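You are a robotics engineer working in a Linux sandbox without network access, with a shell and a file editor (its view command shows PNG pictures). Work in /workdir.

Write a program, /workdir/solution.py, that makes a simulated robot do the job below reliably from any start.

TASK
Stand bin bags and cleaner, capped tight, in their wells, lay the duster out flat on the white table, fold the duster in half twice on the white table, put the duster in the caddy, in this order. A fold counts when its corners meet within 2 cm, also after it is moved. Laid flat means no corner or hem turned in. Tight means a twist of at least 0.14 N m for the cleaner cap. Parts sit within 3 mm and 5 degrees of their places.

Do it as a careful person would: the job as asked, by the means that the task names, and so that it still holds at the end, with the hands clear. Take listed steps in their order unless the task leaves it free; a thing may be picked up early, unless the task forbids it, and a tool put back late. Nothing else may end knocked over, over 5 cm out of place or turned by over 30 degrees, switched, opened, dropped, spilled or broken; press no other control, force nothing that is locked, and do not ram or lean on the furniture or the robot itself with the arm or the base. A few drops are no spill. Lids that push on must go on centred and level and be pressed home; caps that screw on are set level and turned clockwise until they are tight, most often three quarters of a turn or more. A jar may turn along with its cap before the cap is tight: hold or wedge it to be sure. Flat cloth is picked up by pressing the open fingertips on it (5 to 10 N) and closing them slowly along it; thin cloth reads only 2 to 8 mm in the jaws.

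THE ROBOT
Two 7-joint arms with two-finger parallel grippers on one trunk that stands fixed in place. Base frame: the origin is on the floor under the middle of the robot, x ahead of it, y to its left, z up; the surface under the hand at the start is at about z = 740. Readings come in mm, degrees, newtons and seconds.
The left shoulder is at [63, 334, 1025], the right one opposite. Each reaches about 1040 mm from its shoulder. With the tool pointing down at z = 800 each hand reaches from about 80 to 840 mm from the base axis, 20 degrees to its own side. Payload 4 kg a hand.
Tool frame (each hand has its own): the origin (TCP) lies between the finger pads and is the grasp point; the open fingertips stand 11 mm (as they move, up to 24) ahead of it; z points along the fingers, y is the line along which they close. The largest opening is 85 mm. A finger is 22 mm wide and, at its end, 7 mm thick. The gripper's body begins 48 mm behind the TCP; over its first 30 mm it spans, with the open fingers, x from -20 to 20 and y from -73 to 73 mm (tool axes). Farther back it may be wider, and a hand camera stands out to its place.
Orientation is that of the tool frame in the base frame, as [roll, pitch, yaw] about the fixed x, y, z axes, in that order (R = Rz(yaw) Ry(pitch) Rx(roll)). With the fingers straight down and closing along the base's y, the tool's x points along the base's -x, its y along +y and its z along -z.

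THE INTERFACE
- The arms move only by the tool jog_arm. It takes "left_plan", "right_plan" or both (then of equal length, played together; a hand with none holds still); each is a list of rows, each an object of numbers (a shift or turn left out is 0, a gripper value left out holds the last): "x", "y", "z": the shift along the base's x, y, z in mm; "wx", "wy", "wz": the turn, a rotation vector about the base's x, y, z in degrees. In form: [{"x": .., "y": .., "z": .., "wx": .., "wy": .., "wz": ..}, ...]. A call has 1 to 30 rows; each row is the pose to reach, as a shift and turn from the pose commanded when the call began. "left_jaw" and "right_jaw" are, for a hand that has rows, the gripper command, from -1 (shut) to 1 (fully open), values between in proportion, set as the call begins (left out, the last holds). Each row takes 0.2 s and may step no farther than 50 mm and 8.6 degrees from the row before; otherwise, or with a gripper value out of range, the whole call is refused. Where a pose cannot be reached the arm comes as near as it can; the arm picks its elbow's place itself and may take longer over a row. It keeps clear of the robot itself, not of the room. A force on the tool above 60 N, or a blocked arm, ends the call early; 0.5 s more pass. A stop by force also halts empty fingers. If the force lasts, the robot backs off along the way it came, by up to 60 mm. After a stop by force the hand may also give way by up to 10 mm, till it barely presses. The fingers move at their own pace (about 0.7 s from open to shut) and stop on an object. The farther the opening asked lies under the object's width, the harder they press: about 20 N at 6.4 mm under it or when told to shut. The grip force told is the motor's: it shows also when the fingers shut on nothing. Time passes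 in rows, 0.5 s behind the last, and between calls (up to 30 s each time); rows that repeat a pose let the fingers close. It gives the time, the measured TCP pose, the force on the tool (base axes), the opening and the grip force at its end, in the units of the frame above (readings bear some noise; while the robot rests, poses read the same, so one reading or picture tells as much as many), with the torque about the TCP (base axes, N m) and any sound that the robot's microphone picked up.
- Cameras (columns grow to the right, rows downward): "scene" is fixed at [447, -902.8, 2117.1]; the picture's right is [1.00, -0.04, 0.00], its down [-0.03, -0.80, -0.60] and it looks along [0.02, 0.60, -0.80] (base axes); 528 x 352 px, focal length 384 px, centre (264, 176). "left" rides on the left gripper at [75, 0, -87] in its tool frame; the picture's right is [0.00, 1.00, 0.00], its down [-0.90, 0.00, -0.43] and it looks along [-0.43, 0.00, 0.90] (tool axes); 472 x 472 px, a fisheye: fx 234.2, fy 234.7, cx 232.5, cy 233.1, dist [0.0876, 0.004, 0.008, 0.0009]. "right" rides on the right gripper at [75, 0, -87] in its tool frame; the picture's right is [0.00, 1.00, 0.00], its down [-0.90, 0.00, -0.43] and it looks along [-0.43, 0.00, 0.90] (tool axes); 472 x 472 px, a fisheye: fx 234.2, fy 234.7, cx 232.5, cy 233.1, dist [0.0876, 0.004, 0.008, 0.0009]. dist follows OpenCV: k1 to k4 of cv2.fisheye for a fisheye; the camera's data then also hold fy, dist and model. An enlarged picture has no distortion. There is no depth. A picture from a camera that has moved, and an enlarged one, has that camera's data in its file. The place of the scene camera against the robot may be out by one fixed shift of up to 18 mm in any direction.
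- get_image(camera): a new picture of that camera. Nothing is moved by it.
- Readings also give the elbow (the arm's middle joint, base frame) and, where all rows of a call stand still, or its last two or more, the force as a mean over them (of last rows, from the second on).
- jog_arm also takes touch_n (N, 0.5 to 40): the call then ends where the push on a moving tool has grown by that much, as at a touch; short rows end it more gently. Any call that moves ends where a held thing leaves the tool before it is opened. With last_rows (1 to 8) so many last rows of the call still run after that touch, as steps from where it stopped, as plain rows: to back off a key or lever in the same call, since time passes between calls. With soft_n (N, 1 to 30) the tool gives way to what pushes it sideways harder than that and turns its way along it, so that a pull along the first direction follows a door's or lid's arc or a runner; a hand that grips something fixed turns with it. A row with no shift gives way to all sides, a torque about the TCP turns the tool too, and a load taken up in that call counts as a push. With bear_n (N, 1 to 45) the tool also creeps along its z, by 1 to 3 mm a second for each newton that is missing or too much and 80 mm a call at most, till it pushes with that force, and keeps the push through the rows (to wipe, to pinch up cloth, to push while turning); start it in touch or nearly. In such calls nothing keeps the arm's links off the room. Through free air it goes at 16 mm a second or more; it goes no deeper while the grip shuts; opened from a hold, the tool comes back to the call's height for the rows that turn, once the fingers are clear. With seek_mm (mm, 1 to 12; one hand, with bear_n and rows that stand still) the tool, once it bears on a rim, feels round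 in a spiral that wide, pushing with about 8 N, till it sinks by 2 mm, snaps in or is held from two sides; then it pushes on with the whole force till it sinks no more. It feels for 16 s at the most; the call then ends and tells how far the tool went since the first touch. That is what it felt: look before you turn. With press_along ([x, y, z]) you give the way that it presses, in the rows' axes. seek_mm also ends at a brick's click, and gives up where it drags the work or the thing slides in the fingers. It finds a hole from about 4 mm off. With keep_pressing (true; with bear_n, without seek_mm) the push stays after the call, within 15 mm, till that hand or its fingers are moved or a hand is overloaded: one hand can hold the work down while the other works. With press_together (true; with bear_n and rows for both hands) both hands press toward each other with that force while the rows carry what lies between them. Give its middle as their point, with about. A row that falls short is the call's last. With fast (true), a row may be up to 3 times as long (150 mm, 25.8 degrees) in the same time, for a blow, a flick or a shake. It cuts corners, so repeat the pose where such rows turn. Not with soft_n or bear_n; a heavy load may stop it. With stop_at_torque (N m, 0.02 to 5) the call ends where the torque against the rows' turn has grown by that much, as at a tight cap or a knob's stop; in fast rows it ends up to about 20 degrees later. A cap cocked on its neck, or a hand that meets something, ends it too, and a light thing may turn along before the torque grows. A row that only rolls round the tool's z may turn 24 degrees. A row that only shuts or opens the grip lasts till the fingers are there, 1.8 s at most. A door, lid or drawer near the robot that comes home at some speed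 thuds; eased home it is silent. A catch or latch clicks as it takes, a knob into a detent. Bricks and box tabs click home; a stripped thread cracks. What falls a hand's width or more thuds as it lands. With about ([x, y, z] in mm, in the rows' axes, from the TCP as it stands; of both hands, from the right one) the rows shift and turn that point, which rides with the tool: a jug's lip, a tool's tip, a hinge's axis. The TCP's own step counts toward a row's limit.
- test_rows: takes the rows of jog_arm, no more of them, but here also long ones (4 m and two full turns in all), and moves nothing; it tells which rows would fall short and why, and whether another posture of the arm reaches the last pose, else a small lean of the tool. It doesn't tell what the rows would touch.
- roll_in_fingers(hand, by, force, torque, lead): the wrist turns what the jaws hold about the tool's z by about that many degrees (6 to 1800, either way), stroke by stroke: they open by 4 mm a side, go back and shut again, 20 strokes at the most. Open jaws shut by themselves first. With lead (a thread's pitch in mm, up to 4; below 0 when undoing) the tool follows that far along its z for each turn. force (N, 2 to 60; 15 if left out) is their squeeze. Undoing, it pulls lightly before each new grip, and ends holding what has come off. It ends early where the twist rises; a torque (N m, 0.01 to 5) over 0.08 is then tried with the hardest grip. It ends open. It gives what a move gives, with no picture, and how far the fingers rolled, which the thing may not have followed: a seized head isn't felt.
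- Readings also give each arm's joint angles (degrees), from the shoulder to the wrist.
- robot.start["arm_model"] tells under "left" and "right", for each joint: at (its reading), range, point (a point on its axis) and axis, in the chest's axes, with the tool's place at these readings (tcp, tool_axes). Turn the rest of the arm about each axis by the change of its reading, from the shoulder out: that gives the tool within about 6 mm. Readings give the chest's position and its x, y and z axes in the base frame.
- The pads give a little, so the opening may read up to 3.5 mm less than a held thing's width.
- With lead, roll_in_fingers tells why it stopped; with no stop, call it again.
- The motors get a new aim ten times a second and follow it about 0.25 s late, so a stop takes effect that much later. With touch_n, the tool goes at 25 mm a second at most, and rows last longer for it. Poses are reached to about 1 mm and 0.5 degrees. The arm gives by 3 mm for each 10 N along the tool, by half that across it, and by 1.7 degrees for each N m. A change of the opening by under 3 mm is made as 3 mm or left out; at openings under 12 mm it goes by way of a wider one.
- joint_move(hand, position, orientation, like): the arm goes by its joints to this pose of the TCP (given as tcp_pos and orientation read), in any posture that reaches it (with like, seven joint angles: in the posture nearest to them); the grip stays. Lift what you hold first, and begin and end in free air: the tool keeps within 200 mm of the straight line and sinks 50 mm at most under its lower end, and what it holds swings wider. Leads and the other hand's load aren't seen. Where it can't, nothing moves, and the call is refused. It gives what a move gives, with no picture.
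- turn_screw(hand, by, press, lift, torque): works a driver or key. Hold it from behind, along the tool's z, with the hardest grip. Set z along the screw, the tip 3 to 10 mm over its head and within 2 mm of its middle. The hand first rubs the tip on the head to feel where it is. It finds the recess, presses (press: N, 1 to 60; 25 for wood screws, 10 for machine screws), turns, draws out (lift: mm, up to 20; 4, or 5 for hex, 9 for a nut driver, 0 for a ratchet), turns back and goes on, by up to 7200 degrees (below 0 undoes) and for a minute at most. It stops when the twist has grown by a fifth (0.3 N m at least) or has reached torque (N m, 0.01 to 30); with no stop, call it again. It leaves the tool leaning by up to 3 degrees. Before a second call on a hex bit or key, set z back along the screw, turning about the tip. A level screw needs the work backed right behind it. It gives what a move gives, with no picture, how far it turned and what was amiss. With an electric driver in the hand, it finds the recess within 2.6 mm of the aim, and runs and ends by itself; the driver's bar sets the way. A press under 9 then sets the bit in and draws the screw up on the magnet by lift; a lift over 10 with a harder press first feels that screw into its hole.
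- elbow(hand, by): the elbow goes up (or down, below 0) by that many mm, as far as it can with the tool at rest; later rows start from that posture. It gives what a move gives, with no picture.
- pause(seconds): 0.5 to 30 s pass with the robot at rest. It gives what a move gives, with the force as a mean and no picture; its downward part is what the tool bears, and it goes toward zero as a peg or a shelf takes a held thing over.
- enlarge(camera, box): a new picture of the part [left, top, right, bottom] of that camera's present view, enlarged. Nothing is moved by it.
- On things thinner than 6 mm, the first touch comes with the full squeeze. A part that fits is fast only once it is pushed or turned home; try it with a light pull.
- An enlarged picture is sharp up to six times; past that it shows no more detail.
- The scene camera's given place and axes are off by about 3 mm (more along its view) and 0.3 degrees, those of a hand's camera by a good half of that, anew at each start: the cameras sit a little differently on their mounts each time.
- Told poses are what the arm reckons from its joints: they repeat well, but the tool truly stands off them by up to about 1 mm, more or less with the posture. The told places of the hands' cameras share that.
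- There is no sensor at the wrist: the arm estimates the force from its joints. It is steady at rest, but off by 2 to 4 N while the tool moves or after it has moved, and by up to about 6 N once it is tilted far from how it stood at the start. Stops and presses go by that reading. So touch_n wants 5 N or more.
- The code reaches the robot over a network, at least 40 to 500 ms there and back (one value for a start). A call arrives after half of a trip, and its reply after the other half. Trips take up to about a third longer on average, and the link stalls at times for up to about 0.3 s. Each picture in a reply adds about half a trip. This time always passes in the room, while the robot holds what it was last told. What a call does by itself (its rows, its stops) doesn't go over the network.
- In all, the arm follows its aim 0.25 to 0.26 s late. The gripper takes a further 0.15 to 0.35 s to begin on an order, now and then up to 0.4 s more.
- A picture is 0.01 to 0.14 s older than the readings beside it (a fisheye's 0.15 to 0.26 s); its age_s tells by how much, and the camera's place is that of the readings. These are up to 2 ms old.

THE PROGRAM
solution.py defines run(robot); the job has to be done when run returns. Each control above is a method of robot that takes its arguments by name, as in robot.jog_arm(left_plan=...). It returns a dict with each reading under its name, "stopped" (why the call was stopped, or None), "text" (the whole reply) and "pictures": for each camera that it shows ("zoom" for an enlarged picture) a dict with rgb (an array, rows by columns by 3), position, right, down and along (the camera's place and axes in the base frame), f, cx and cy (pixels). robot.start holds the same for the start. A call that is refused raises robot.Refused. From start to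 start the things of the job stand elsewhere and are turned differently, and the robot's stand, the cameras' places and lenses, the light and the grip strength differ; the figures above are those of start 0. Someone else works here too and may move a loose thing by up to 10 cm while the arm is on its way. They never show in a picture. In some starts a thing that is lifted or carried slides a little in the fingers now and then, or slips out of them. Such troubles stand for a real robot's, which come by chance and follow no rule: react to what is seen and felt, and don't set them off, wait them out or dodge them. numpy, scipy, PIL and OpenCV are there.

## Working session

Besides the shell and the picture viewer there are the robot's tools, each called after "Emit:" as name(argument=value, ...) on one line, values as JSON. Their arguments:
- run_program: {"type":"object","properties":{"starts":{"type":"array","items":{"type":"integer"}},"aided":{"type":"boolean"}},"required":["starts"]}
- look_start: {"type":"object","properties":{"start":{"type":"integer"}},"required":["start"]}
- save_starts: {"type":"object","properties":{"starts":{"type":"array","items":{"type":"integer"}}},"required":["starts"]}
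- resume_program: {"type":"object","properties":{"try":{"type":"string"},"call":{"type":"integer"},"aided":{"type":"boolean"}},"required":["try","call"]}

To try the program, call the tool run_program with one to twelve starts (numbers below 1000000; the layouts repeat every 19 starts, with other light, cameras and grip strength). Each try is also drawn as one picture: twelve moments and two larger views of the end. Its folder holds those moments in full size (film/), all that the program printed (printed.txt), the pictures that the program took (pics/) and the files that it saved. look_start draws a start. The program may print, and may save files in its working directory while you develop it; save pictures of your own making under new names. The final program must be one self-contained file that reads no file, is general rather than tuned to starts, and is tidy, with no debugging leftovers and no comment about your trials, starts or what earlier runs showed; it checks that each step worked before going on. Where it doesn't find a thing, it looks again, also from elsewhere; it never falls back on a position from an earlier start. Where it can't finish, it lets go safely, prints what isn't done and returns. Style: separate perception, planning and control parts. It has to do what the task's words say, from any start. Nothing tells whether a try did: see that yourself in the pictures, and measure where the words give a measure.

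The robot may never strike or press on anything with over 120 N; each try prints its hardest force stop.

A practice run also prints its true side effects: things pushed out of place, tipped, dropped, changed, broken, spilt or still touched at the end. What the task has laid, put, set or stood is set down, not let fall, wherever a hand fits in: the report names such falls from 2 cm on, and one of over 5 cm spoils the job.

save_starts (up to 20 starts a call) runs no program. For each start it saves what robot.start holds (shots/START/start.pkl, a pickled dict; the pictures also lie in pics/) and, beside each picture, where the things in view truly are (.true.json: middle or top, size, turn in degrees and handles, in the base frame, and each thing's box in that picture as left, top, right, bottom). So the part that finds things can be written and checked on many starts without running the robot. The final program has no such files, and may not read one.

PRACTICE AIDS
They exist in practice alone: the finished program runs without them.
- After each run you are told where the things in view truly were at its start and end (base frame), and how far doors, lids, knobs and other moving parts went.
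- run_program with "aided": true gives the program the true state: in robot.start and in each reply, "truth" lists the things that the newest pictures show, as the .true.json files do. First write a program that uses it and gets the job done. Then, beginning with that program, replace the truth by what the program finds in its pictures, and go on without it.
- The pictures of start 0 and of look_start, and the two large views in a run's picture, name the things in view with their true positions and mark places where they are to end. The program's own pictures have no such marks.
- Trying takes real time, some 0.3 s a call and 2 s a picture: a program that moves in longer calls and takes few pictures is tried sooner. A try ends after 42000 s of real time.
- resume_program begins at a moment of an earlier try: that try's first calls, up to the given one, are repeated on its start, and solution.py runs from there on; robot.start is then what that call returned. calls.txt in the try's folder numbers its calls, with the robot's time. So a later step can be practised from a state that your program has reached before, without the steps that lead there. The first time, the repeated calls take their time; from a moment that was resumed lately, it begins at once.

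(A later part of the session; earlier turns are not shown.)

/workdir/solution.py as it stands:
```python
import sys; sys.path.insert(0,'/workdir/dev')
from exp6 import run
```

View /workdir/runs/092_start1212/film.png

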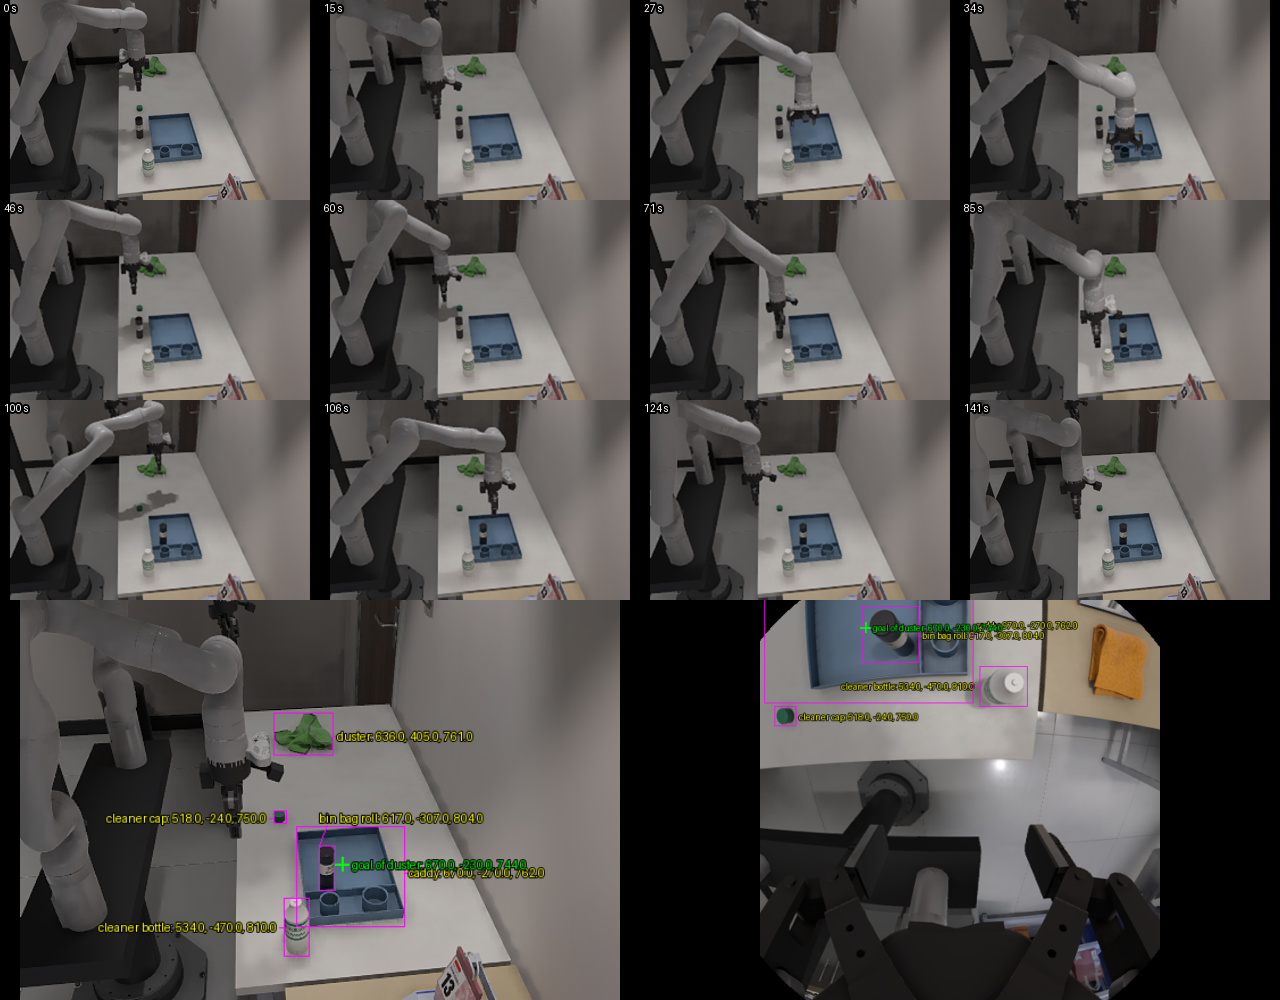

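View /workdir/tmp/a.png

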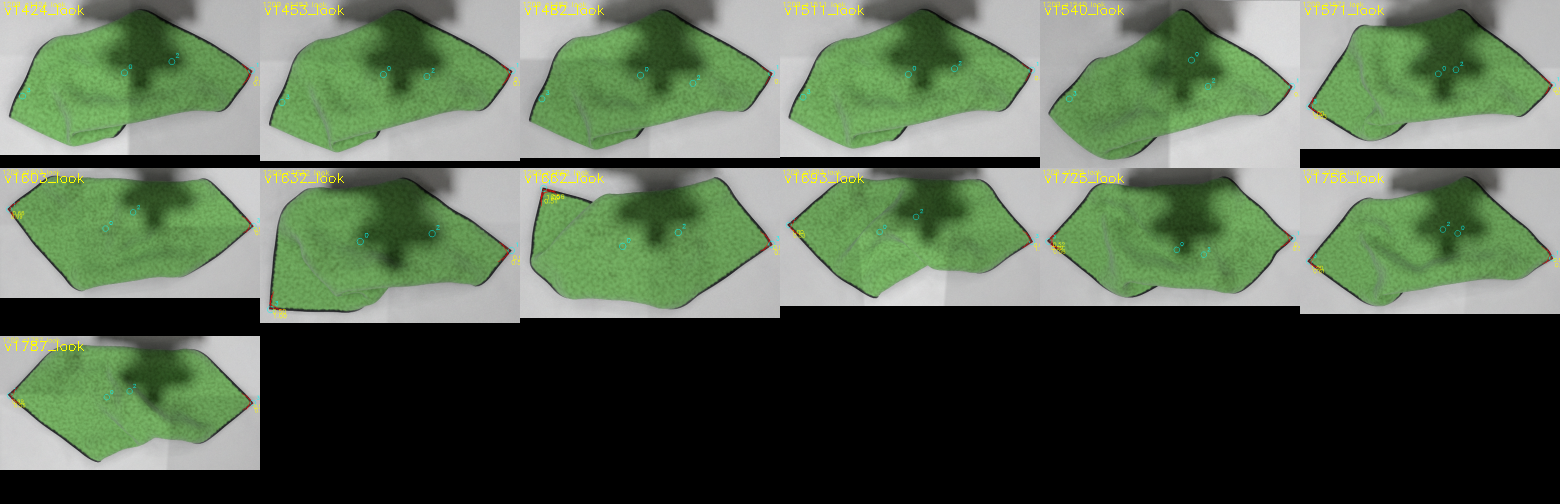

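```bash
cd /workdir && cat dev/viz.py | head -40; ls runs/092_start1212/pics/*.png | xargs -n1 basename | tr '\n' ' '; sed -n 20,25p runs/092_start1212/log.txt | cut -c1-400; ls dev tmp/*.py
```

```text
import json, glob, os, sys, cv2, numpy as np
def load_src(parts=None):
    import types
    m=types.ModuleType('sol'); sys.modules['sol']=m
    for f in sorted(glob.glob('/workdir/src/*.py')):
        exec(compile(open(f).read(),f,'exec'),m.__dict__)
    return m
def load_pic(S,f,gains=None):
    d=json.load(open(f[:-4]+'.json')); d['rgb']=cv2.imread(f)[...,::-1].copy(); d['rgb']=d['rgb']*(gains if gains is not None else 1); return S.Camera(d)
def draw(v,corners=(),truth=(),gain=1.4,scale=1):
    im=np.clip(v.rgb[...,::-1]*gain,0,255).astype(np.uint8).copy()
    if scale!=1: im=cv2.resize(im,None,fx=scale,fy=scale,interpolation=cv2.INTER_CUBIC)
    px=lambda p: tuple(int(round(a)) for a in (v.cell(np.array(p)[:2])[::-1]+0.5)*scale-0.5)
    for i,t in enumerate(truth):
        t=v.camera.slide(np.array(t,float),v.z); cv2.circle(im,px(t),7,(255,255,0),1); cv2.putText(im,str(i),px(t+[-6,6,0]),0,0.4,(255,255,0),1)
    for c in corners:
        for h in c.hems: cv2.line(im,px(c.tip),px(c.tip[:2]+18*np.array([np.cos(np.radians(h)),np.sin(np.radians(h))])),(0,0,255),1)
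        cv2.putText(im,f'{c.score:.2f}',px(c.tip[:2]+[14,4]),0,0.4,(0,255,255),1)
    return im
def grid(ims,cols):
    H=max(i.shape[0] for i in ims); W=max(i.shape[1] for i in ims)
    ims=[cv2.copyMakeBorder(i if i.ndim==3 else cv2.cvtColor(i,cv2.COLOR_GRAY2BGR),0,H-i.shape[0],0,W-i.shape[1],cv2.BORDER_CONSTANT) for i in ims]
    cols=min(cols,len(ims))
    while len(ims)%cols: ims.append(np.zeros_like(ims[0]))
    return np.vstack([np.hstack(ims[j:j+cols]) for j in range(0,len(ims),cols)])
000_left.png 000_right.png 000_scene.png 006_left.png 010_right.png 011_zoom.png 014_zoom.png 017_zoom.png 019_zoom.png 022_zoom.png 023_zoom.png 025_zoom.png 026_zoom.png 029_zoom.png 030_zoom.png 032_zoom.png 033_zoom.png 036_zoom.png 038_zoom.png 041_zoom.png 043_zoom.png 058_zoom.png 059_zoom.png 061_zoom.png 062_zoom.png 065_zoom.png 066_zoom.png 068_zoom.png 069_zoom.png 072_zoom.png 073_zoom.png 075_zoom.png 076_zoom.png 079_zoom.png 080_zoom.png 082_zoom.png 083_zoom.png 086_zoom.png 088_zoom.png 089_zoom.png 092_zoom.png 093_zoom.png 095_zoom.png 096_zoom.png 098_zoom.png 099_zoom.png     c37 t=67.0 jog_arm  |r n=1 p=[507.3,-241.6,894.0] f=[-0.1,0.1,-0.4] tz=0.13 o=62.1 g=0.1 j=[1,30,-15,97,9,54,-5] # [[525,452,751],[625,305,745],[634,338,803],[678,548,743]] open=0.32 top=803
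    c38 t=67.9 jog_arm  |r n=1 p=[507.4,-241.8,895.5] f=[-0.7,0.4,-1.0] tz=0.08 o=62.4 g=0.1 j=[1,30,-15,97,9,54,-4] # [[525,452,751],[625,305,745],[634,338,803],[678,548,743]] open=0.32 top=803
    c39 t=70.9 jog_arm touch_n=10 |r n=2 p=[507.7,-242.2,837.9] f=[-1.1,-0.4,0.6] tz=0.07 o=62.1 g=0.0 j=[1,36,-15,101,12,45,-7] # [[525,452,751],[625,305,745],[634,338,803],[678,548,743]] open=0.32 top=803
    c40 t=72.8 jog_arm right_jaw=-1.0 |r n=3 p=[507.7,-242.2,838.1] f=[-1.3,-0.3,0.6] tz=0.07 o=35.5 g=22.1 j=[1,35,-15,101,12,45,-7] # [[525,452,751],[625,305,745],[634,338,803],[678,548,743]] open=0.32 top=803
    c41 t=77.3 jog_arm  |r n=19 p=[615.8,-306.1,903.2] f=[-0.6,0.9,-1.6] tz=0.04 o=24.0 g=1.2 j=[9,40,12,75,-9,65,-86] !! stopped in row 19 (right hand): the held thing left the tool; the commanded pose is now the measured one # [[525,452,751],[625,305,745],[634,338,803],[678,548,743]] open=0.32 top=803
    c42 t=79.0 jog_arm right_jaw=-0.2 |r n=2 p=[615.8,-306.3,903.2] f=[-0.7,1.1,-1.8] tz=0.03 o=33.9 g=0.0 j=[9,40,12,75,-9,65,-86] # [[525,452,751],[625,305,745],[634,338,803],[678,548,743]] open=0.32 top=803
tmp/an.py
tmp/built_090.py
tmp/est.py
tmp/f1.py
tmp/f2.py
tmp/fallback_089.py
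tmp/k.py
tmp/meas.py
tmp/rims.py
tmp/t1.py
tmp/t2.py
tmp/t3.py
tmp/t4.py
tmp/trials.py

dev:
__pycache__
batch.sh
batch2.py
build.sh
calib.py
common.py
devrig.py
ed.py
evo.py
exp1.py
exp2.py
exp3.py
exp4.py
exp5.py
exp6.py
flips.py
flips2.py
head.py
job.py
last.sh
lastn.sh
lib.py
mont.py
pinches.py
stub.sh
trays.py
viz.py
```

```bash
cd /workdir; ls; wc -l src/*.py; cat dev/build.sh dev/stub.sh; cat tmp/trials.py; cat dev/job.py
```

```text
dev
mont.py
pics
runs
shots
solution.py
src
start0
tmp
  144 src/a_geometry.py
  309 src/b_vision.py
  183 src/c_cloth_vision.py
  189 src/e_planning.py
  301 src/f_cloth_planning.py
  173 src/g_control.py
  459 src/h_things.py
  367 src/i_duster.py
   43 src/j_job.py
 2168 total
cd /workdir; cat src/*.py > solution.py; python3 -m pyflakes solution.py 2>/dev/null; python3 -c "import solution"; wc -l solution.py
cd /workdir; printf "import sys; sys.path.insert(0,'/workdir/dev')\nfrom exp6 import run\n" > solution.py
exec(open('/workdir/dev/job.py').read())
cycles(3)
rig=Rig(spy)
ids=[0,1,2,3]
def set_ids():
    global ids
    o=order(truth()); ids=[o[1],o[2],o[3],o[0]]
def layers():
    C=truth()[ids]; return ' '.join(f'({c[0]-C[0,0]:.0f},{c[1]-C[0,1]:.0f},z{c[2]-740:.0f})' for c in C)+f' spread {spread(C)} top {spy.thing("duster")["top_z"]-740:.0f} c1 {C[0,:2].round()}'
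def pairs():
    C=truth()[ids]; f=lambda a,b:f'({a[0]-b[0]:.0f},{a[1]-b[1]:.0f},z{a[2]-740:.0f})'
    return 'left '+f(C[2],C[3])+' right '+f(C[1],C[0])+f' c4 {C[3,:2].round()} c1 {C[0,:2].round()}'
def looked(a,v):
    save('look',v); return f'area {v.area/DUSTER_SIDE**2:.2f} runs {[round(run_length(r)) for r in v.hem_runs()]} corners {len(v.corners)}'
trace(ClothHands,'look',looked)
trace(ClothHands,'pinch',lambda a,r:{h:(p.pin.round().tolist(),round(heading(p.inward)),round(p.yaw),p.stack.layers,rig.opening(h)) for h,p in a[0].items()})
trace(ClothHands,'carry'); trace(ClothHands,'release')
trace(Folding,'_spread',lambda a,r:f'span {a[0].span:.0f} side {a[0].side} turn {a[0].turn:.0f}'); trace(Folding,'_trail')
trace(ClothHands,'clamp',lambda a,r:(rig.opening('left') if r else 0,pairs() if a[1]<74 else layers()))
trace(Folding,'inspect',lambda a,r:fmt(r)+' || '+(pairs() if a[0]==2 else layers()))
trace(Folding,'smooth',lambda a,r:shear())
def snap(name,cam='scene',box=None):
    p=spy.enlarge(camera=cam,box=box)['pictures']['zoom'] if box else spy.get_image(camera=cam)['pictures'][cam]
    spy.show(name,np.ascontiguousarray(p['rgb'][...,::-1]))
def scene_zoom(name,point,half=45):
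    c=Camera(spy.get_image(camera='scene')['pictures']['scene']); u,v=c.project(point)
    snap(name,'scene',[int(u-half),int(v-half),int(u+half),int(v+half)])
def variant(options):
    import fcntl
    with open('/workdir/tmp/counter','r+') as f:
        fcntl.flock(f,fcntl.LOCK_EX); n=int(f.read() or 0); f.seek(0); f.write(str(n+1)); f.truncate()
    o=options[n%len(options)]; spy.say('VARIANT',o); return o
def rigid():
    for h in HANDS: rig.unwind(h,REST[h])
    sc.locate_table(); sc.locate_caddy(); sc.calibrate_camera(); sc.survey([ROLL,BOTTLE,CAP])
    st=Stowing(rig,sc); st.persist(st.stand_in_well,ROLL,SMALL_WELL); st.persist(st.cap_cleaner); st.persist(st.stand_in_well,CAPPED,LARGE_WELL)
    spy.say('RIGID',sc.table,sc.caddy,rig.camera_error)
def fmt(f): return f'FL {f.corner(1,1).round()} FR {f.corner(1,-1).round()} skew {f.skew:.1f} size {f.size.round()} area {f.view.area/DUSTER_SIDE**2:.3f}'
sc=Scene(rig)
def start1(centre):
    global fo,hands,ids
    sc.table=Table(vec(250,-662),vec(830,538)); sc.caddy=Caddy(vec(521,-371),vec(0,1),1.)
    fo=Folding(rig,sc); hands=fo.hands; hands.centre=vec(*centre); rig.stay(['left'],1); ids=[1,2,3,0]
def true_flat():
    C=truth()[:,:2]; m=C.mean(0); return np.array([min(C,key=lambda c:abs(wrap(heading(c-m)-a))) for a in (-135,-45,45,135)])
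def profile(name,target,half=95):
    hands.rest('left'); t=at_height(target,TABLE_Z+18)
    eye=t+vec(-150,0,105); pose=Pose(eye,90,vec(0,25)); pose=replace(pose,point=eye-pose.axes@CAMERA_ON_TOOL)
    pose=Pose(eye,180,vec(-5,20)); pose=replace(pose,point=eye-pose.axes@CAMERA_ON_TOOL)
    pose=Pose(eye+vec(0,0,25),360,vec(0,10)); pose=replace(pose,point=pose.point-pose.axes@CAMERA_ON_TOOL)
    rig.travel('right',pose,900,opening=85,hold=2); c=rig.close_up('right',t,(60,half))
    v,u=np.mgrid[-55:30:0.25,-half:half:0.25]; P=t+u[...,None]*vec(0,-1,0)+v[...,None]*vec(0,0,-1); px=c.project(P).astype(np.float32)
    im=cv2.remap(np.clip(c.rgb*1.8,0,255).astype(np.uint8)[...,::-1],px[...,0],px[...,1],cv2.INTER_CUBIC); spy.show(name,im); hands.rest('right')
def shear():
    c=true_flat(); d=unit(c[2]+c[3]-c[0]-c[1]); return f'pred a {(c[3]-c[2])@d:.0f} b {(c[0]-c[1])@d:.0f} diag {norm(c[2]-c[0]):.0f} {norm(c[3]-c[1]):.0f} sides {[round(norm(c[i]-c[i-1])) for i in range(4)]} top {spy.thing("duster")["top_z"]-740:.0f}'
def flat_done(a,r):
    set_ids(); return 'FLAT '+shear()
trace(Folding,'lay_flat',flat_done)
def full(tries=1):
    global fo,hands
    rigid(); fo=Folding(rig,sc); hands=fo.hands; fo.fold_and_stow(tries); spy.say('END',layers())
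def resume(run,centre):
    """take table, caddy and corner ids from an earlier log"""
    global fo,hands,ids
    log=open(f'/workdir/runs/{run}/log.txt').read()
    n=[float(a) for a in re.findall(r'-?\d+\.\d*(?:e-?\d+)?',re.search(r'RIGID(.*)',log).group(1))]
    sc.table=Table(vec(*n[:2]),vec(*n[2:4])); sc.caddy=Caddy(vec(*n[4:6]),vec(*n[6:8]),1.); rig.camera_error['right']=vec(*n[-3:])
    sc.standing={ROLL:at_height(sc.caddy.place(*WELL_PLACES[SMALL_WELL]),864),CAPPED:at_height(sc.caddy.place(*WELL_PLACES[LARGE_WELL]),891)}
    if 'FLAT' in log:
        o=order(np.array(json.loads(re.findall(r'# (\[\[.*?\]\])',log[:log.rindex('FLAT')])[-1]),float)); ids=[o[1],o[2],o[3],o[0]]
    fo=Folding(rig,sc); hands=fo.hands; hands.centre=vec(*centre) if centre is not None else sc.caddy.tray; rig.stay(['left'],1)
def can(hand,pose):
    r=spy._r.test_rows(**{hand+'_plan':[rig._row(rig.pose(hand),pose)]}); return r['text'].replace('\n',' ')[:150]
trace(Folding,'_fetch')
def whole(n=None):
    lay=Folding.lay_flat; count=[0]
    def limited(self):
        count[0]+=1
        if n and count[0]>n: raise Lost('enough')
        return lay(self)
    Folding.lay_flat=limited
    S.Rig=lambda r:rig; S.Scene=lambda r:sc; f=Folding.fold_and_stow
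    def g(self): spy.say('RIGID',sc.table,sc.caddy,rig.camera_error); f(self)
    Folding.fold_and_stow=g
    S.run(spy); spy.say('END',layers())
trace(Folding,'match_cameras',lambda a,r:rig.camera_error)
def rigid_only():
    rims=S.find_rims; low=[]
    def spied(c,thing,near,reach):
        r=rims(c,thing,near,reach)
        if r[1]<0.85: spy.say('RIMS',thing.name,near.round(),(r[0]-near).round(1),round(r[1],2))
        return r
    S.find_rims=spied
    def only(self):
        spy.say('RIGID',sc.table,sc.caddy,rig.camera_error); self.hands.centre=flat_middle(sc.table,sc.caddy)+vec(60,280); self.hands.look()
    Folding.fold_and_stow=only; S.Rig=lambda r:rig; S.Scene=lambda r:sc; S.run(spy)
trace(Scene,'measure_left_edge',lambda a,r:sc.table)
def cycles(n):
    """n times all the way into the tray, whatever the gaps"""
    def check(gap,limit,when):
        if when=='in the caddy': raise Trouble(f"the duster's corners lie about {gap:.0f} mm apart {when}")
        spy.say(f"The duster's corners meet within about {gap:.0f} mm {when}.")
    Folding.check_gap=staticmethod(check); whole(n)
```

```bash
cd /workdir; cat src/h_things.py
```

```text
# ----------------------------------------------------------------------
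# Looking round
# ----------------------------------------------------------------------

CLEAR_Z = 960.0
CADDY_VIEW = 305.0
REST = {"left": Pose(vec(400, 540, 1050), 200.0), "right": Pose(vec(430, -400, 1050), 180.0)}


class Scene:
    """What has been seen on the table, and the looks that find it."""

    def __init__(self, rig):
        self.rig = rig
        self.table = None
        self.caddy = None
        self.standing = {}
        self.lying = {}
        self.load = None

    def without(self, *things):
        return {thing: top for thing, top in self.standing.items() if thing not in things}

    def go(self, pose, opening=None):
        """Take the right hand to the pose over whatever stands in the way, and check its load."""
        if not self.load:
            self.rig.travel("right", pose, CLEAR_Z, opening=opening, hold=1)
            return
        height = passing_height(self.rig.pose("right"), pose, self.load, self.standing, self.caddy)
        self.rig.travel("right", pose, height, step=30, hold=1)
        self.check_load()

    def check_load(self):
        if self.rig.opening("right") < self.load.width - 6:
            thing, self.load = self.load.thing, None
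            self.rig.stay(["right"], 2, opening=self.rig.opening("right") + 10)
            raise Trouble(f"the {thing.name} is not between the fingers")

    def look_from(self, target, distance, yaw=180.0):
        if self.load:
            distance = max(distance, WELL_RIM_Z + 20 + self.load.hang - CAMERA_ON_TOOL[2] - target[2])
        self.go(viewing_pose("right", target, distance, yaw), opening=FULLY_OPEN)

    def locate_table(self):
        for place in ((430, 300), (370, 420), (470, 500), (330, 340)):
            self.rig.move({"left": Pose(vec(*place, 1050), 180.0)}, hold=1)
            self.table = find_table(self.rig.picture("left"))
            if self.table:
                self.rig.move({"left": REST["left"]})
                return
        raise Trouble("the white table's edges were not found")

    def measure_left_edge(self, x):
        near = vec(x, self.table.high[1], TABLE_Z)
        self.rig.move({"left": viewing_pose("left", near, 350)}, hold=1)
        shift = vec(0, find_left_edge(self.rig.close_up("left", near, (75, 25)), near) - near[1])
        self.table = Table(self.table.low + shift, self.table.high + shift)

    def locate_caddy(self):
        """Find the caddy from above its middle, where its rim is its outline."""
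        spots = [self.table.low + spot for spot in vec((290, 300), (290, 550), (400, 200), (150, 350))]
        middle = self.caddy.middle if self.caddy else spots.pop(0)
        for _ in range(8):
            target = at_height(middle, CADDY_RIM_Z)
            self.look_from(target, CADDY_VIEW)
            outline = blue_patch([self.rig.picture("right"), self.rig.close_up("right", target, (135, 175))],
                                 self.table)
            if outline is None:
                if not spots:
                    break
                middle = spots.pop(0)
                continue
            caddy, middle = fit_caddy(outline), (outline.min(0) + outline.max(0)) / 2
            if caddy and norm(caddy.middle - target[:2]) < 70:
                self.caddy = caddy
                return
        raise Trouble("the caddy was not found")

    def top_of(self, thing, near, yaw=180.0, reach=25.0):
        """The middle of the thing's top, seen from straight above; None if it is not near there."""
        for look in range(4):
            self.look_from(near, 175, yaw)
            camera = self.rig.close_up("right", near, reach + thing.radius)
            top, clearness = find_rims(camera, thing, near, reach)
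            if clearness > 0.5 and norm(top - near) < 5:
                return top
            if clearness > 0.35 and norm(top - near) >= 5:
                near, reach = top, 12.0
            elif look == 0 or clearness > 0.35:
                yaw += 40 if yaw < 200 else -40
            else:
                break
        return None

    def locate_well(self, well):
        """The well's rim, seen with the hand over the tray."""
        for _ in range(3):
            near = at_height(self.caddy.place(*WELL_PLACES[well]), WELL_RIM_Z)
            top = self.top_of(well, near, heading(self.caddy.to_tray), reach=14.0)
            if top is not None:
                return top
            self.locate_caddy()
        raise Trouble(f"the {well.name} was not found")

    def calibrate_camera(self):
        """Measure how far the right camera's view is off, by the caddy's size and one well seen from two sides."""
        self.rig.correct_camera("right", CADDY_VIEW, self.caddy.scale)
        first = self.locate_well(SMALL_WELL)
        first_axes = self.rig.axes("right")
        second = self.top_of(SMALL_WELL, first, self.rig.pose("right").yaw + 170, reach=16.0)
        if second is not None:
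            error = np.linalg.solve((first_axes - self.rig.axes("right"))[:2, :2], (first - second)[:2])
            if norm(error) < 9:
                self.rig.camera_error["right"] += np.append(error, 0)

    def side_views(self, depth, places):
        """Slanting views to both sides from each place along the table, `depth` in from its near edge."""
        views = []
        for along in places:
            self.look_from(at_height(self.table.low + vec(depth, along), TABLE_Z), 320)
            views += [SideView(self.rig.enlarged("right", box), self.table)
                      for box in ([25, 30, 255, 260], [215, 30, 445, 260])]
        return views

    def survey(self, things):
        """Find the things, standing or lying, looking from more places while one is missing."""
        self.standing = self.without(*things)
        self.lying = {}
        area = self.table.low, self.table.low + vec(520, 820)
        views = []
        for depth, places in ((170, (80, 250, 420, 590)), (330, (650, 450, 250, 80)), (90, (160, 340, 520, 720))):
            views += self.side_views(depth, places)
            things = [thing for thing in things if not self._stands(thing, likely_places(views, thing, *area))
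                      and not self._lies(thing, likely_places(views[-8:], thing, *area,
                                                              level_axes(range(0, 360, 15)), step=6.0))]
            if not things:
                return
        raise Lost(f"the {things[0].name} was not found on the table")

    def _stands(self, thing, places):
        for match, middle, _ in places[:3]:
            top = self.top_of(thing, at_height(middle, TABLE_Z + thing.height)) if match > 0.3 else None
            if top is not None:
                self.standing[thing] = top
                return True
        return False

    def _lies(self, thing, places):
        return any(match > 0.25 and self.sees_lying(thing, middle) for match, middle, _ in places[:3])

    def sees_lying(self, thing, near):
        """Whether the thing, seen from straight above, lies on its side near there."""
        for _ in range(3):
            self.look_from(near, 260)
            views = [SideView(self.rig.close_up("right", near, 120), self.table)]
            _, middle, axis = likely_places(views, thing, near - 50, near + 50, level_axes(range(0, 360, 10)))[0]
            places = likely_places(views, thing, middle - 8, middle + 8,
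                                   level_axes(heading(axis) + np.arange(-24, 25, 2)), step=1.0)
            places = [place for place in places if place[0] > max(places[0][0] - 0.04, 0.5)]
            if not places:
                return False
            middle, axis = (np.mean([place[part] for place in places], axis=0) for part in (1, 2))
            if norm(middle - near) < 20:
                self.lying[thing] = middle, unit(axis)
                return True
            near = middle
        return False

    def locate(self, thing):
        """The thing's top as it stands now, searched for anew if it has moved; None if it lies on its side."""
        top = self.top_of(thing, self.standing[thing]) if thing in self.standing else None
        if top is not None:
            self.standing[thing] = top
        elif not (thing in self.lying and self.sees_lying(thing, self.lying[thing][0])):
            self.survey([thing])
        return self.standing.get(thing)


# ----------------------------------------------------------------------
# Bin bags and cleaner
# ----------------------------------------------------------------------

class Stowing:
    """Stands the bin bags and the cleaner, capped tight, in their wells."""

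    LEAST_TWIST = 0.22

    def __init__(self, rig, scene):
        self.rig, self.scene = rig, scene

    def persist(self, step, *arguments, tries=5):
        """Do the step, and begin it anew with empty hands as long as it meets trouble."""
        for left in reversed(range(tries)):
            try:
                return step(*arguments)
            except Trouble as trouble:
                print(f"Trouble: {trouble}.")
                self.free_hands()
                if not left or isinstance(trouble, Lost):
                    raise

    def free_hands(self):
        rig = self.rig
        rig.move({"right": rig.pose("right").at(CLEAR_Z)}, step=30)
        self.let_go_of_bottle()
        if self.scene.load:
            try:
                self.set_on_table(rig.point("right")[:2])
            except Trouble as trouble:
                print(f"Trouble: {trouble}.")

    # Picking and placing

    def pick(self, thing):
        rig, scene, hold = self.rig, self.scene, HOLDS[thing]
        top = self.upright_top(thing)
        opening = hold.width + 26
        pose = clearest_grasp("right", top + vec(0, 0, hold.hang - thing.height), opening, scene.without(thing),
                              scene.caddy)
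        scene.go(pose.at(top[2] + 35), opening)
        rig.aim("right", pose.at(top[2] + 35))
        if not rig.move({"right": pose}, touch_n=10):
            raise Trouble(f"the fingers met something on their way round the {thing.name}")
        if not self.closes_on(hold.width):
            raise Trouble(f"the fingers did not close on the {thing.name}")
        scene.load = hold
        del scene.standing[thing]

    def closes_on(self, width):
        """Shut the right hand; if it holds nothing that wide, open it again and say so."""
        self.rig.stay(["right"], 3, opening=0)
        if abs(self.rig.opening("right") - width + 1) < 4:
            return True
        self.rig.stay(["right"], 2, opening=width + 24)
        return False

    def lower(self, place, rim_z, floor_z):
        """Lower the load past `rim_z` till it stands on `floor_z`; tell whether it got over halfway."""
        rig, hang = self.rig, self.scene.load.hang
        above = Pose(at_height(place, rim_z + hang + 14), rig.pose("right").yaw)
        self.scene.go(above)
        rig.aim("right", above)
        for seek in (rim_z > floor_z, False):
            rig.move({"right": rig.pose("right").at(floor_z + hang + 1)}, touch_n=7, step=3)
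            self.scene.check_load()
            rig.stay(["right"], 3, bear_n=6)
            if rig.point("right")[2] - hang < max((rim_z + floor_z) / 2, TABLE_Z + 12):
                return True
            if seek:
                rig.stay(["right"], 2, bear_n=10, seek_mm=6)
        return False

    def let_go(self, floor_z):
        rig, scene = self.rig, self.scene
        hold, scene.load = scene.load, None
        scene.standing[hold.thing] = at_height(rig.point("right"), floor_z + hold.thing.height)
        rig.stay(["right"], 2, opening=hold.width + 22)
        rig.move({"right": rig.pose("right").at(CLEAR_Z)}, step=30)

    def set_on_table(self, wanted, room=100):
        scene = self.scene
        for _ in range(3):
            spot = free_spot(wanted, scene.table, scene.caddy, scene.standing, room)
            if self.lower(spot, TABLE_Z, TABLE_Z):
                break
            wanted = spot + vec(60, 40)
        self.let_go(TABLE_Z)

    def stand_in_well(self, thing, well):
        scene = self.scene
        self.pick(thing)
        rim = scene.locate_well(well)
        if not self.lower(rim, WELL_RIM_Z, CADDY_FLOOR_Z):
            raise Trouble(f"the {thing.name} did not go down into the {well.name}")
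        self.let_go(CADDY_FLOOR_Z)
        self.check_well(thing, well)

    def check_well(self, thing, well):
        scene = self.scene
        top = scene.top_of(thing, scene.standing[thing], reach=12.0)
        scene.locate_caddy()
        if top is None or norm(top[:2] - scene.caddy.place(*WELL_PLACES[well])) > 10:
            raise Trouble(f"the {thing.name} is not seen upright in the {well.name}")

    # Things that have slipped and fallen over

    def upright_top(self, thing):
        """The thing's top, once it stands the right way up."""
        scene = self.scene
        for _ in range(5):
            top = scene.locate(thing)
            if top is None:
                self.stand_up(thing)
            elif thing is CAP and shows_hollow(self.rig.close_up("right", top, 25), top):
                self.turn_cap_over(top)
            else:
                return top
        raise Trouble(f"the {thing.name} could not be stood up")

    def stand_up(self, thing):
        rig, scene = self.rig, self.scene
        site = tipping_site(scene.table, scene.caddy, scene.standing)
        self.shift_fallen(thing, *scene.lying.pop(thing), site)
        if not scene.sees_lying(thing, at_height(site, TABLE_Z + thing.radius)):
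            raise Trouble(f"the {thing.name} is not where it was laid")
        middle, axis = scene.lying.pop(thing)
        if thing in (BOTTLE, CAPPED):
            label = middle + axis * (np.mean(thing.marked) - thing.height / 2)
            self.straddle(at_height(label - axis * 52, TABLE_Z + 27), axis, 2 * thing.radius)
            if self.closes_on(2 * thing.radius):
                rig.stay(["right"], 2, opening=2 * thing.radius + 24)
            else:
                middle, axis = 2 * label - middle, -axis
        grip_height = min(92.0, 0.76 * thing.height)
        self.tip(thing, middle + axis * (grip_height - thing.height / 2), axis, grip_height)
        scene.standing[thing] = at_height(middle + axis * (grip_height - thing.height / 2), TABLE_Z + thing.height)

    def turn_cap_over(self, top):
        del self.scene.standing[CAP]
        site = tipping_site(self.scene.table, self.scene.caddy, self.scene.standing)
        self.shift_fallen(CAP, top, vec(0, 1, 0), site)
        self.tip(CAP, at_height(site, top[2] - 5), vec(0, -1, 0), CAP.radius)
        self.tip(CAP, at_height(site, TABLE_Z + CAP.radius), vec(0, -1, 0), CAP.height - 5)
        self.scene.standing[CAP] = at_height(site, top[2])

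    def straddle(self, point, axis, width, then_turn=0.0):
        """Bring the open fingers down on both sides of something that runs along `axis`."""
        scene, easy = self.scene, easy_yaw("right", point) - then_turn / 2
        yaw = yaw_closing_along("right", point, left_of(axis), then_turn)
        poses = [Pose(point, yaw + flip) for flip in (0, 180, -180) if abs(yaw + flip - easy) < 165 - abs(then_turn) / 2]
        pose = max(poses, key=lambda pose: min(clearance(pose, width + 24, scene.standing, scene.caddy), 10))
        scene.go(pose.shifted(z=60), width + 24)
        self.rig.move({"right": pose}, touch_n=12)

    def shift_fallen(self, thing, middle, axis, site):
        """Lay the thing along y on the site, where the hand can lean over it from either end."""
        rig, scene = self.rig, self.scene
        turn, width = wrap(90 - heading(axis), 180), 2 * thing.radius
        for aside in (0, 16, -16):
            self.straddle(at_height(middle + vec(-axis[1], axis[0], 0) * aside, TABLE_Z + 27), axis, width, turn)
            if self.closes_on(width):
                break
        else:
            raise Trouble(f"the fingers did not close on the fallen {thing.name}")
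        scene.load = Hold(replace(thing, radius=thing.height / 2 + 10), 31, width)
        scene.go(Pose(at_height(site, TABLE_Z + 50), rig.pose("right").yaw + turn))
        scene.load = None
        self.put_down(TABLE_Z + 24, width)

    def tip(self, thing, point, axis, rest_height):
        """Turn the thing a quarter, so that the end toward `axis` comes up and `point` rests that high."""
        rig, width = self.rig, 2 * thing.radius
        yaw = yaw_closing_along("right", point, left_of(axis))
        before = Pose(point, yaw, -45 * axis[:2]).backed(12)
        after = Pose(at_height(point, TABLE_Z + rest_height + 25), yaw, 45 * axis[:2]).backed(12)
        self.scene.go(before.backed(55), width + 24)
        rig.move({"right": before}, touch_n=12)
        if not self.closes_on(width):
            raise Trouble(f"the fingers did not close on the fallen {thing.name}")
        rig.move({"right": [before.at(after.point[2]), after]}, step=25, hold=1)
        self.put_down(after.point[2] - 28, width)

    def put_down(self, lowest, width):
        rig = self.rig
        rig.move({"right": rig.pose("right").at(lowest)}, touch_n=6, step=3)
        rig.stay(["right"], 2, opening=width + 24)
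        clear = rig.pose("right").backed(55)
        rig.move({"right": [clear, clear.at(CLEAR_Z)]}, step=[15, 45])

    # The cap

    def cap_cleaner(self):
        """Stand the bottle where both hands reach it, hold it, set the cap on and turn it tight."""
        scene = self.scene
        if CAPPED not in scene.standing:
            wanted = vec(max(scene.table.low[0] + 90, 400), scene.caddy.middle[1] + 240)
            site = free_spot(wanted, scene.table, scene.caddy, scene.without(BOTTLE), 140)
            if BOTTLE not in scene.standing or norm(scene.standing[BOTTLE][:2] - site) > 30:
                self.pick(BOTTLE)
                self.set_on_table(site, 140)
            self.pick(CAP)
            self.hold_bottle(BOTTLE)
            self.set_cap_on()
        else:
            self.hold_bottle(CAPPED)
        self.tighten_cap()
        self.let_go_of_bottle()

    def hold_bottle(self, bottle):
        rig, scene = self.rig, self.scene

        def seen():
            top = scene.top_of(bottle, scene.standing[bottle])
            if top is None:
                del scene.standing[bottle]
                raise Trouble("the bottle is not where it was set down")
            scene.standing[bottle] = top
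            return side_hold(top)

        hold = seen()
        rig.move({"left": [Pose(at_height(hold.point + vec(0, 260, 0), CLEAR_Z), hold.yaw, hold.lean * 0.7),
                           hold.backed(75).shifted(z=60), hold.backed(75)]}, opening=FULLY_OPEN)
        hold = seen()
        rig.aim("left", hold.backed(70))
        if not rig.move({"left": hold}, touch_n=10):
            raise Trouble("the left hand met something on its way round the bottle")
        rig.stay(["left"], 3, opening=0)
        if abs(rig.opening("left") - 2 * bottle.radius + 2) > 4:
            raise Trouble("the left hand did not close on the bottle")
        seen()

    def let_go_of_bottle(self):
        rig = self.rig
        pose = rig.pose("left")
        if norm(pose.lean) > 45:
            rig.stay(["left"], 2, opening=FULLY_OPEN)
            rig.move({"left": [pose.backed(75), pose.backed(75).shifted(y=60, z=120), REST["left"]]},
                     step=[20, 45, 45])

    def set_cap_on(self):
        rig, scene = self.rig, self.scene
        neck = scene.standing[BOTTLE]
        if not self.lower(neck, neck[2], neck[2] - 9):
            raise Trouble("the cap did not go down over the neck")
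        rig.stay(["right"], 2, opening=50)
        scene.load = None
        del scene.standing[BOTTLE]
        scene.standing[CAPPED] = at_height(neck, TABLE_Z + CAPPED.height)

    def tighten_cap(self):
        """Turn the cap stroke by stroke till, twice running, it bears a twist well over the one asked for."""
        rig = self.rig
        top = self.scene.standing[CAPPED]
        grip = Pose(top + vec(0, 0, 8), easy_yaw("right", top) + 80)
        firm = 0
        for _ in range(12):
            if norm((rig.point("right") - top)[:2]) > 5:
                self.scene.go(grip.shifted(z=35), 56)
            rig.move({"right": grip}, opening=50)
            rig.aim("right", grip)
            rig.stay(["right"], 2, opening=0)
            if abs(rig.opening("right") - 2 * CAP.radius) > 3:
                raise Trouble("the fingers did not close on the cap")
            rig.stay(["right"], 3, bear_n=8)
            start = rig.point("right")[2]
            rig.roll("right", -30 if firm else -160, bear_n=8, stop_at_torque=0.45)
            sunk = start - rig.point("right")[2]
            rig.roll("right", -8)
            borne = rig.twist("right") - rig.twist("left")
            rig.stay(["right"], 2, opening=50)
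            twist = (borne - rig.twist("right") + rig.twist("left")) / 2
            firm = firm + 1 if twist > self.LEAST_TWIST else 0
            grip = grip.shifted(z=-min(max(sunk, 0), 1.5))
            if firm == 2:
                rig.move({"right": rig.pose("right").at(CLEAR_Z)}, step=30)
                return
        raise Trouble("the cap did not get tight")
```

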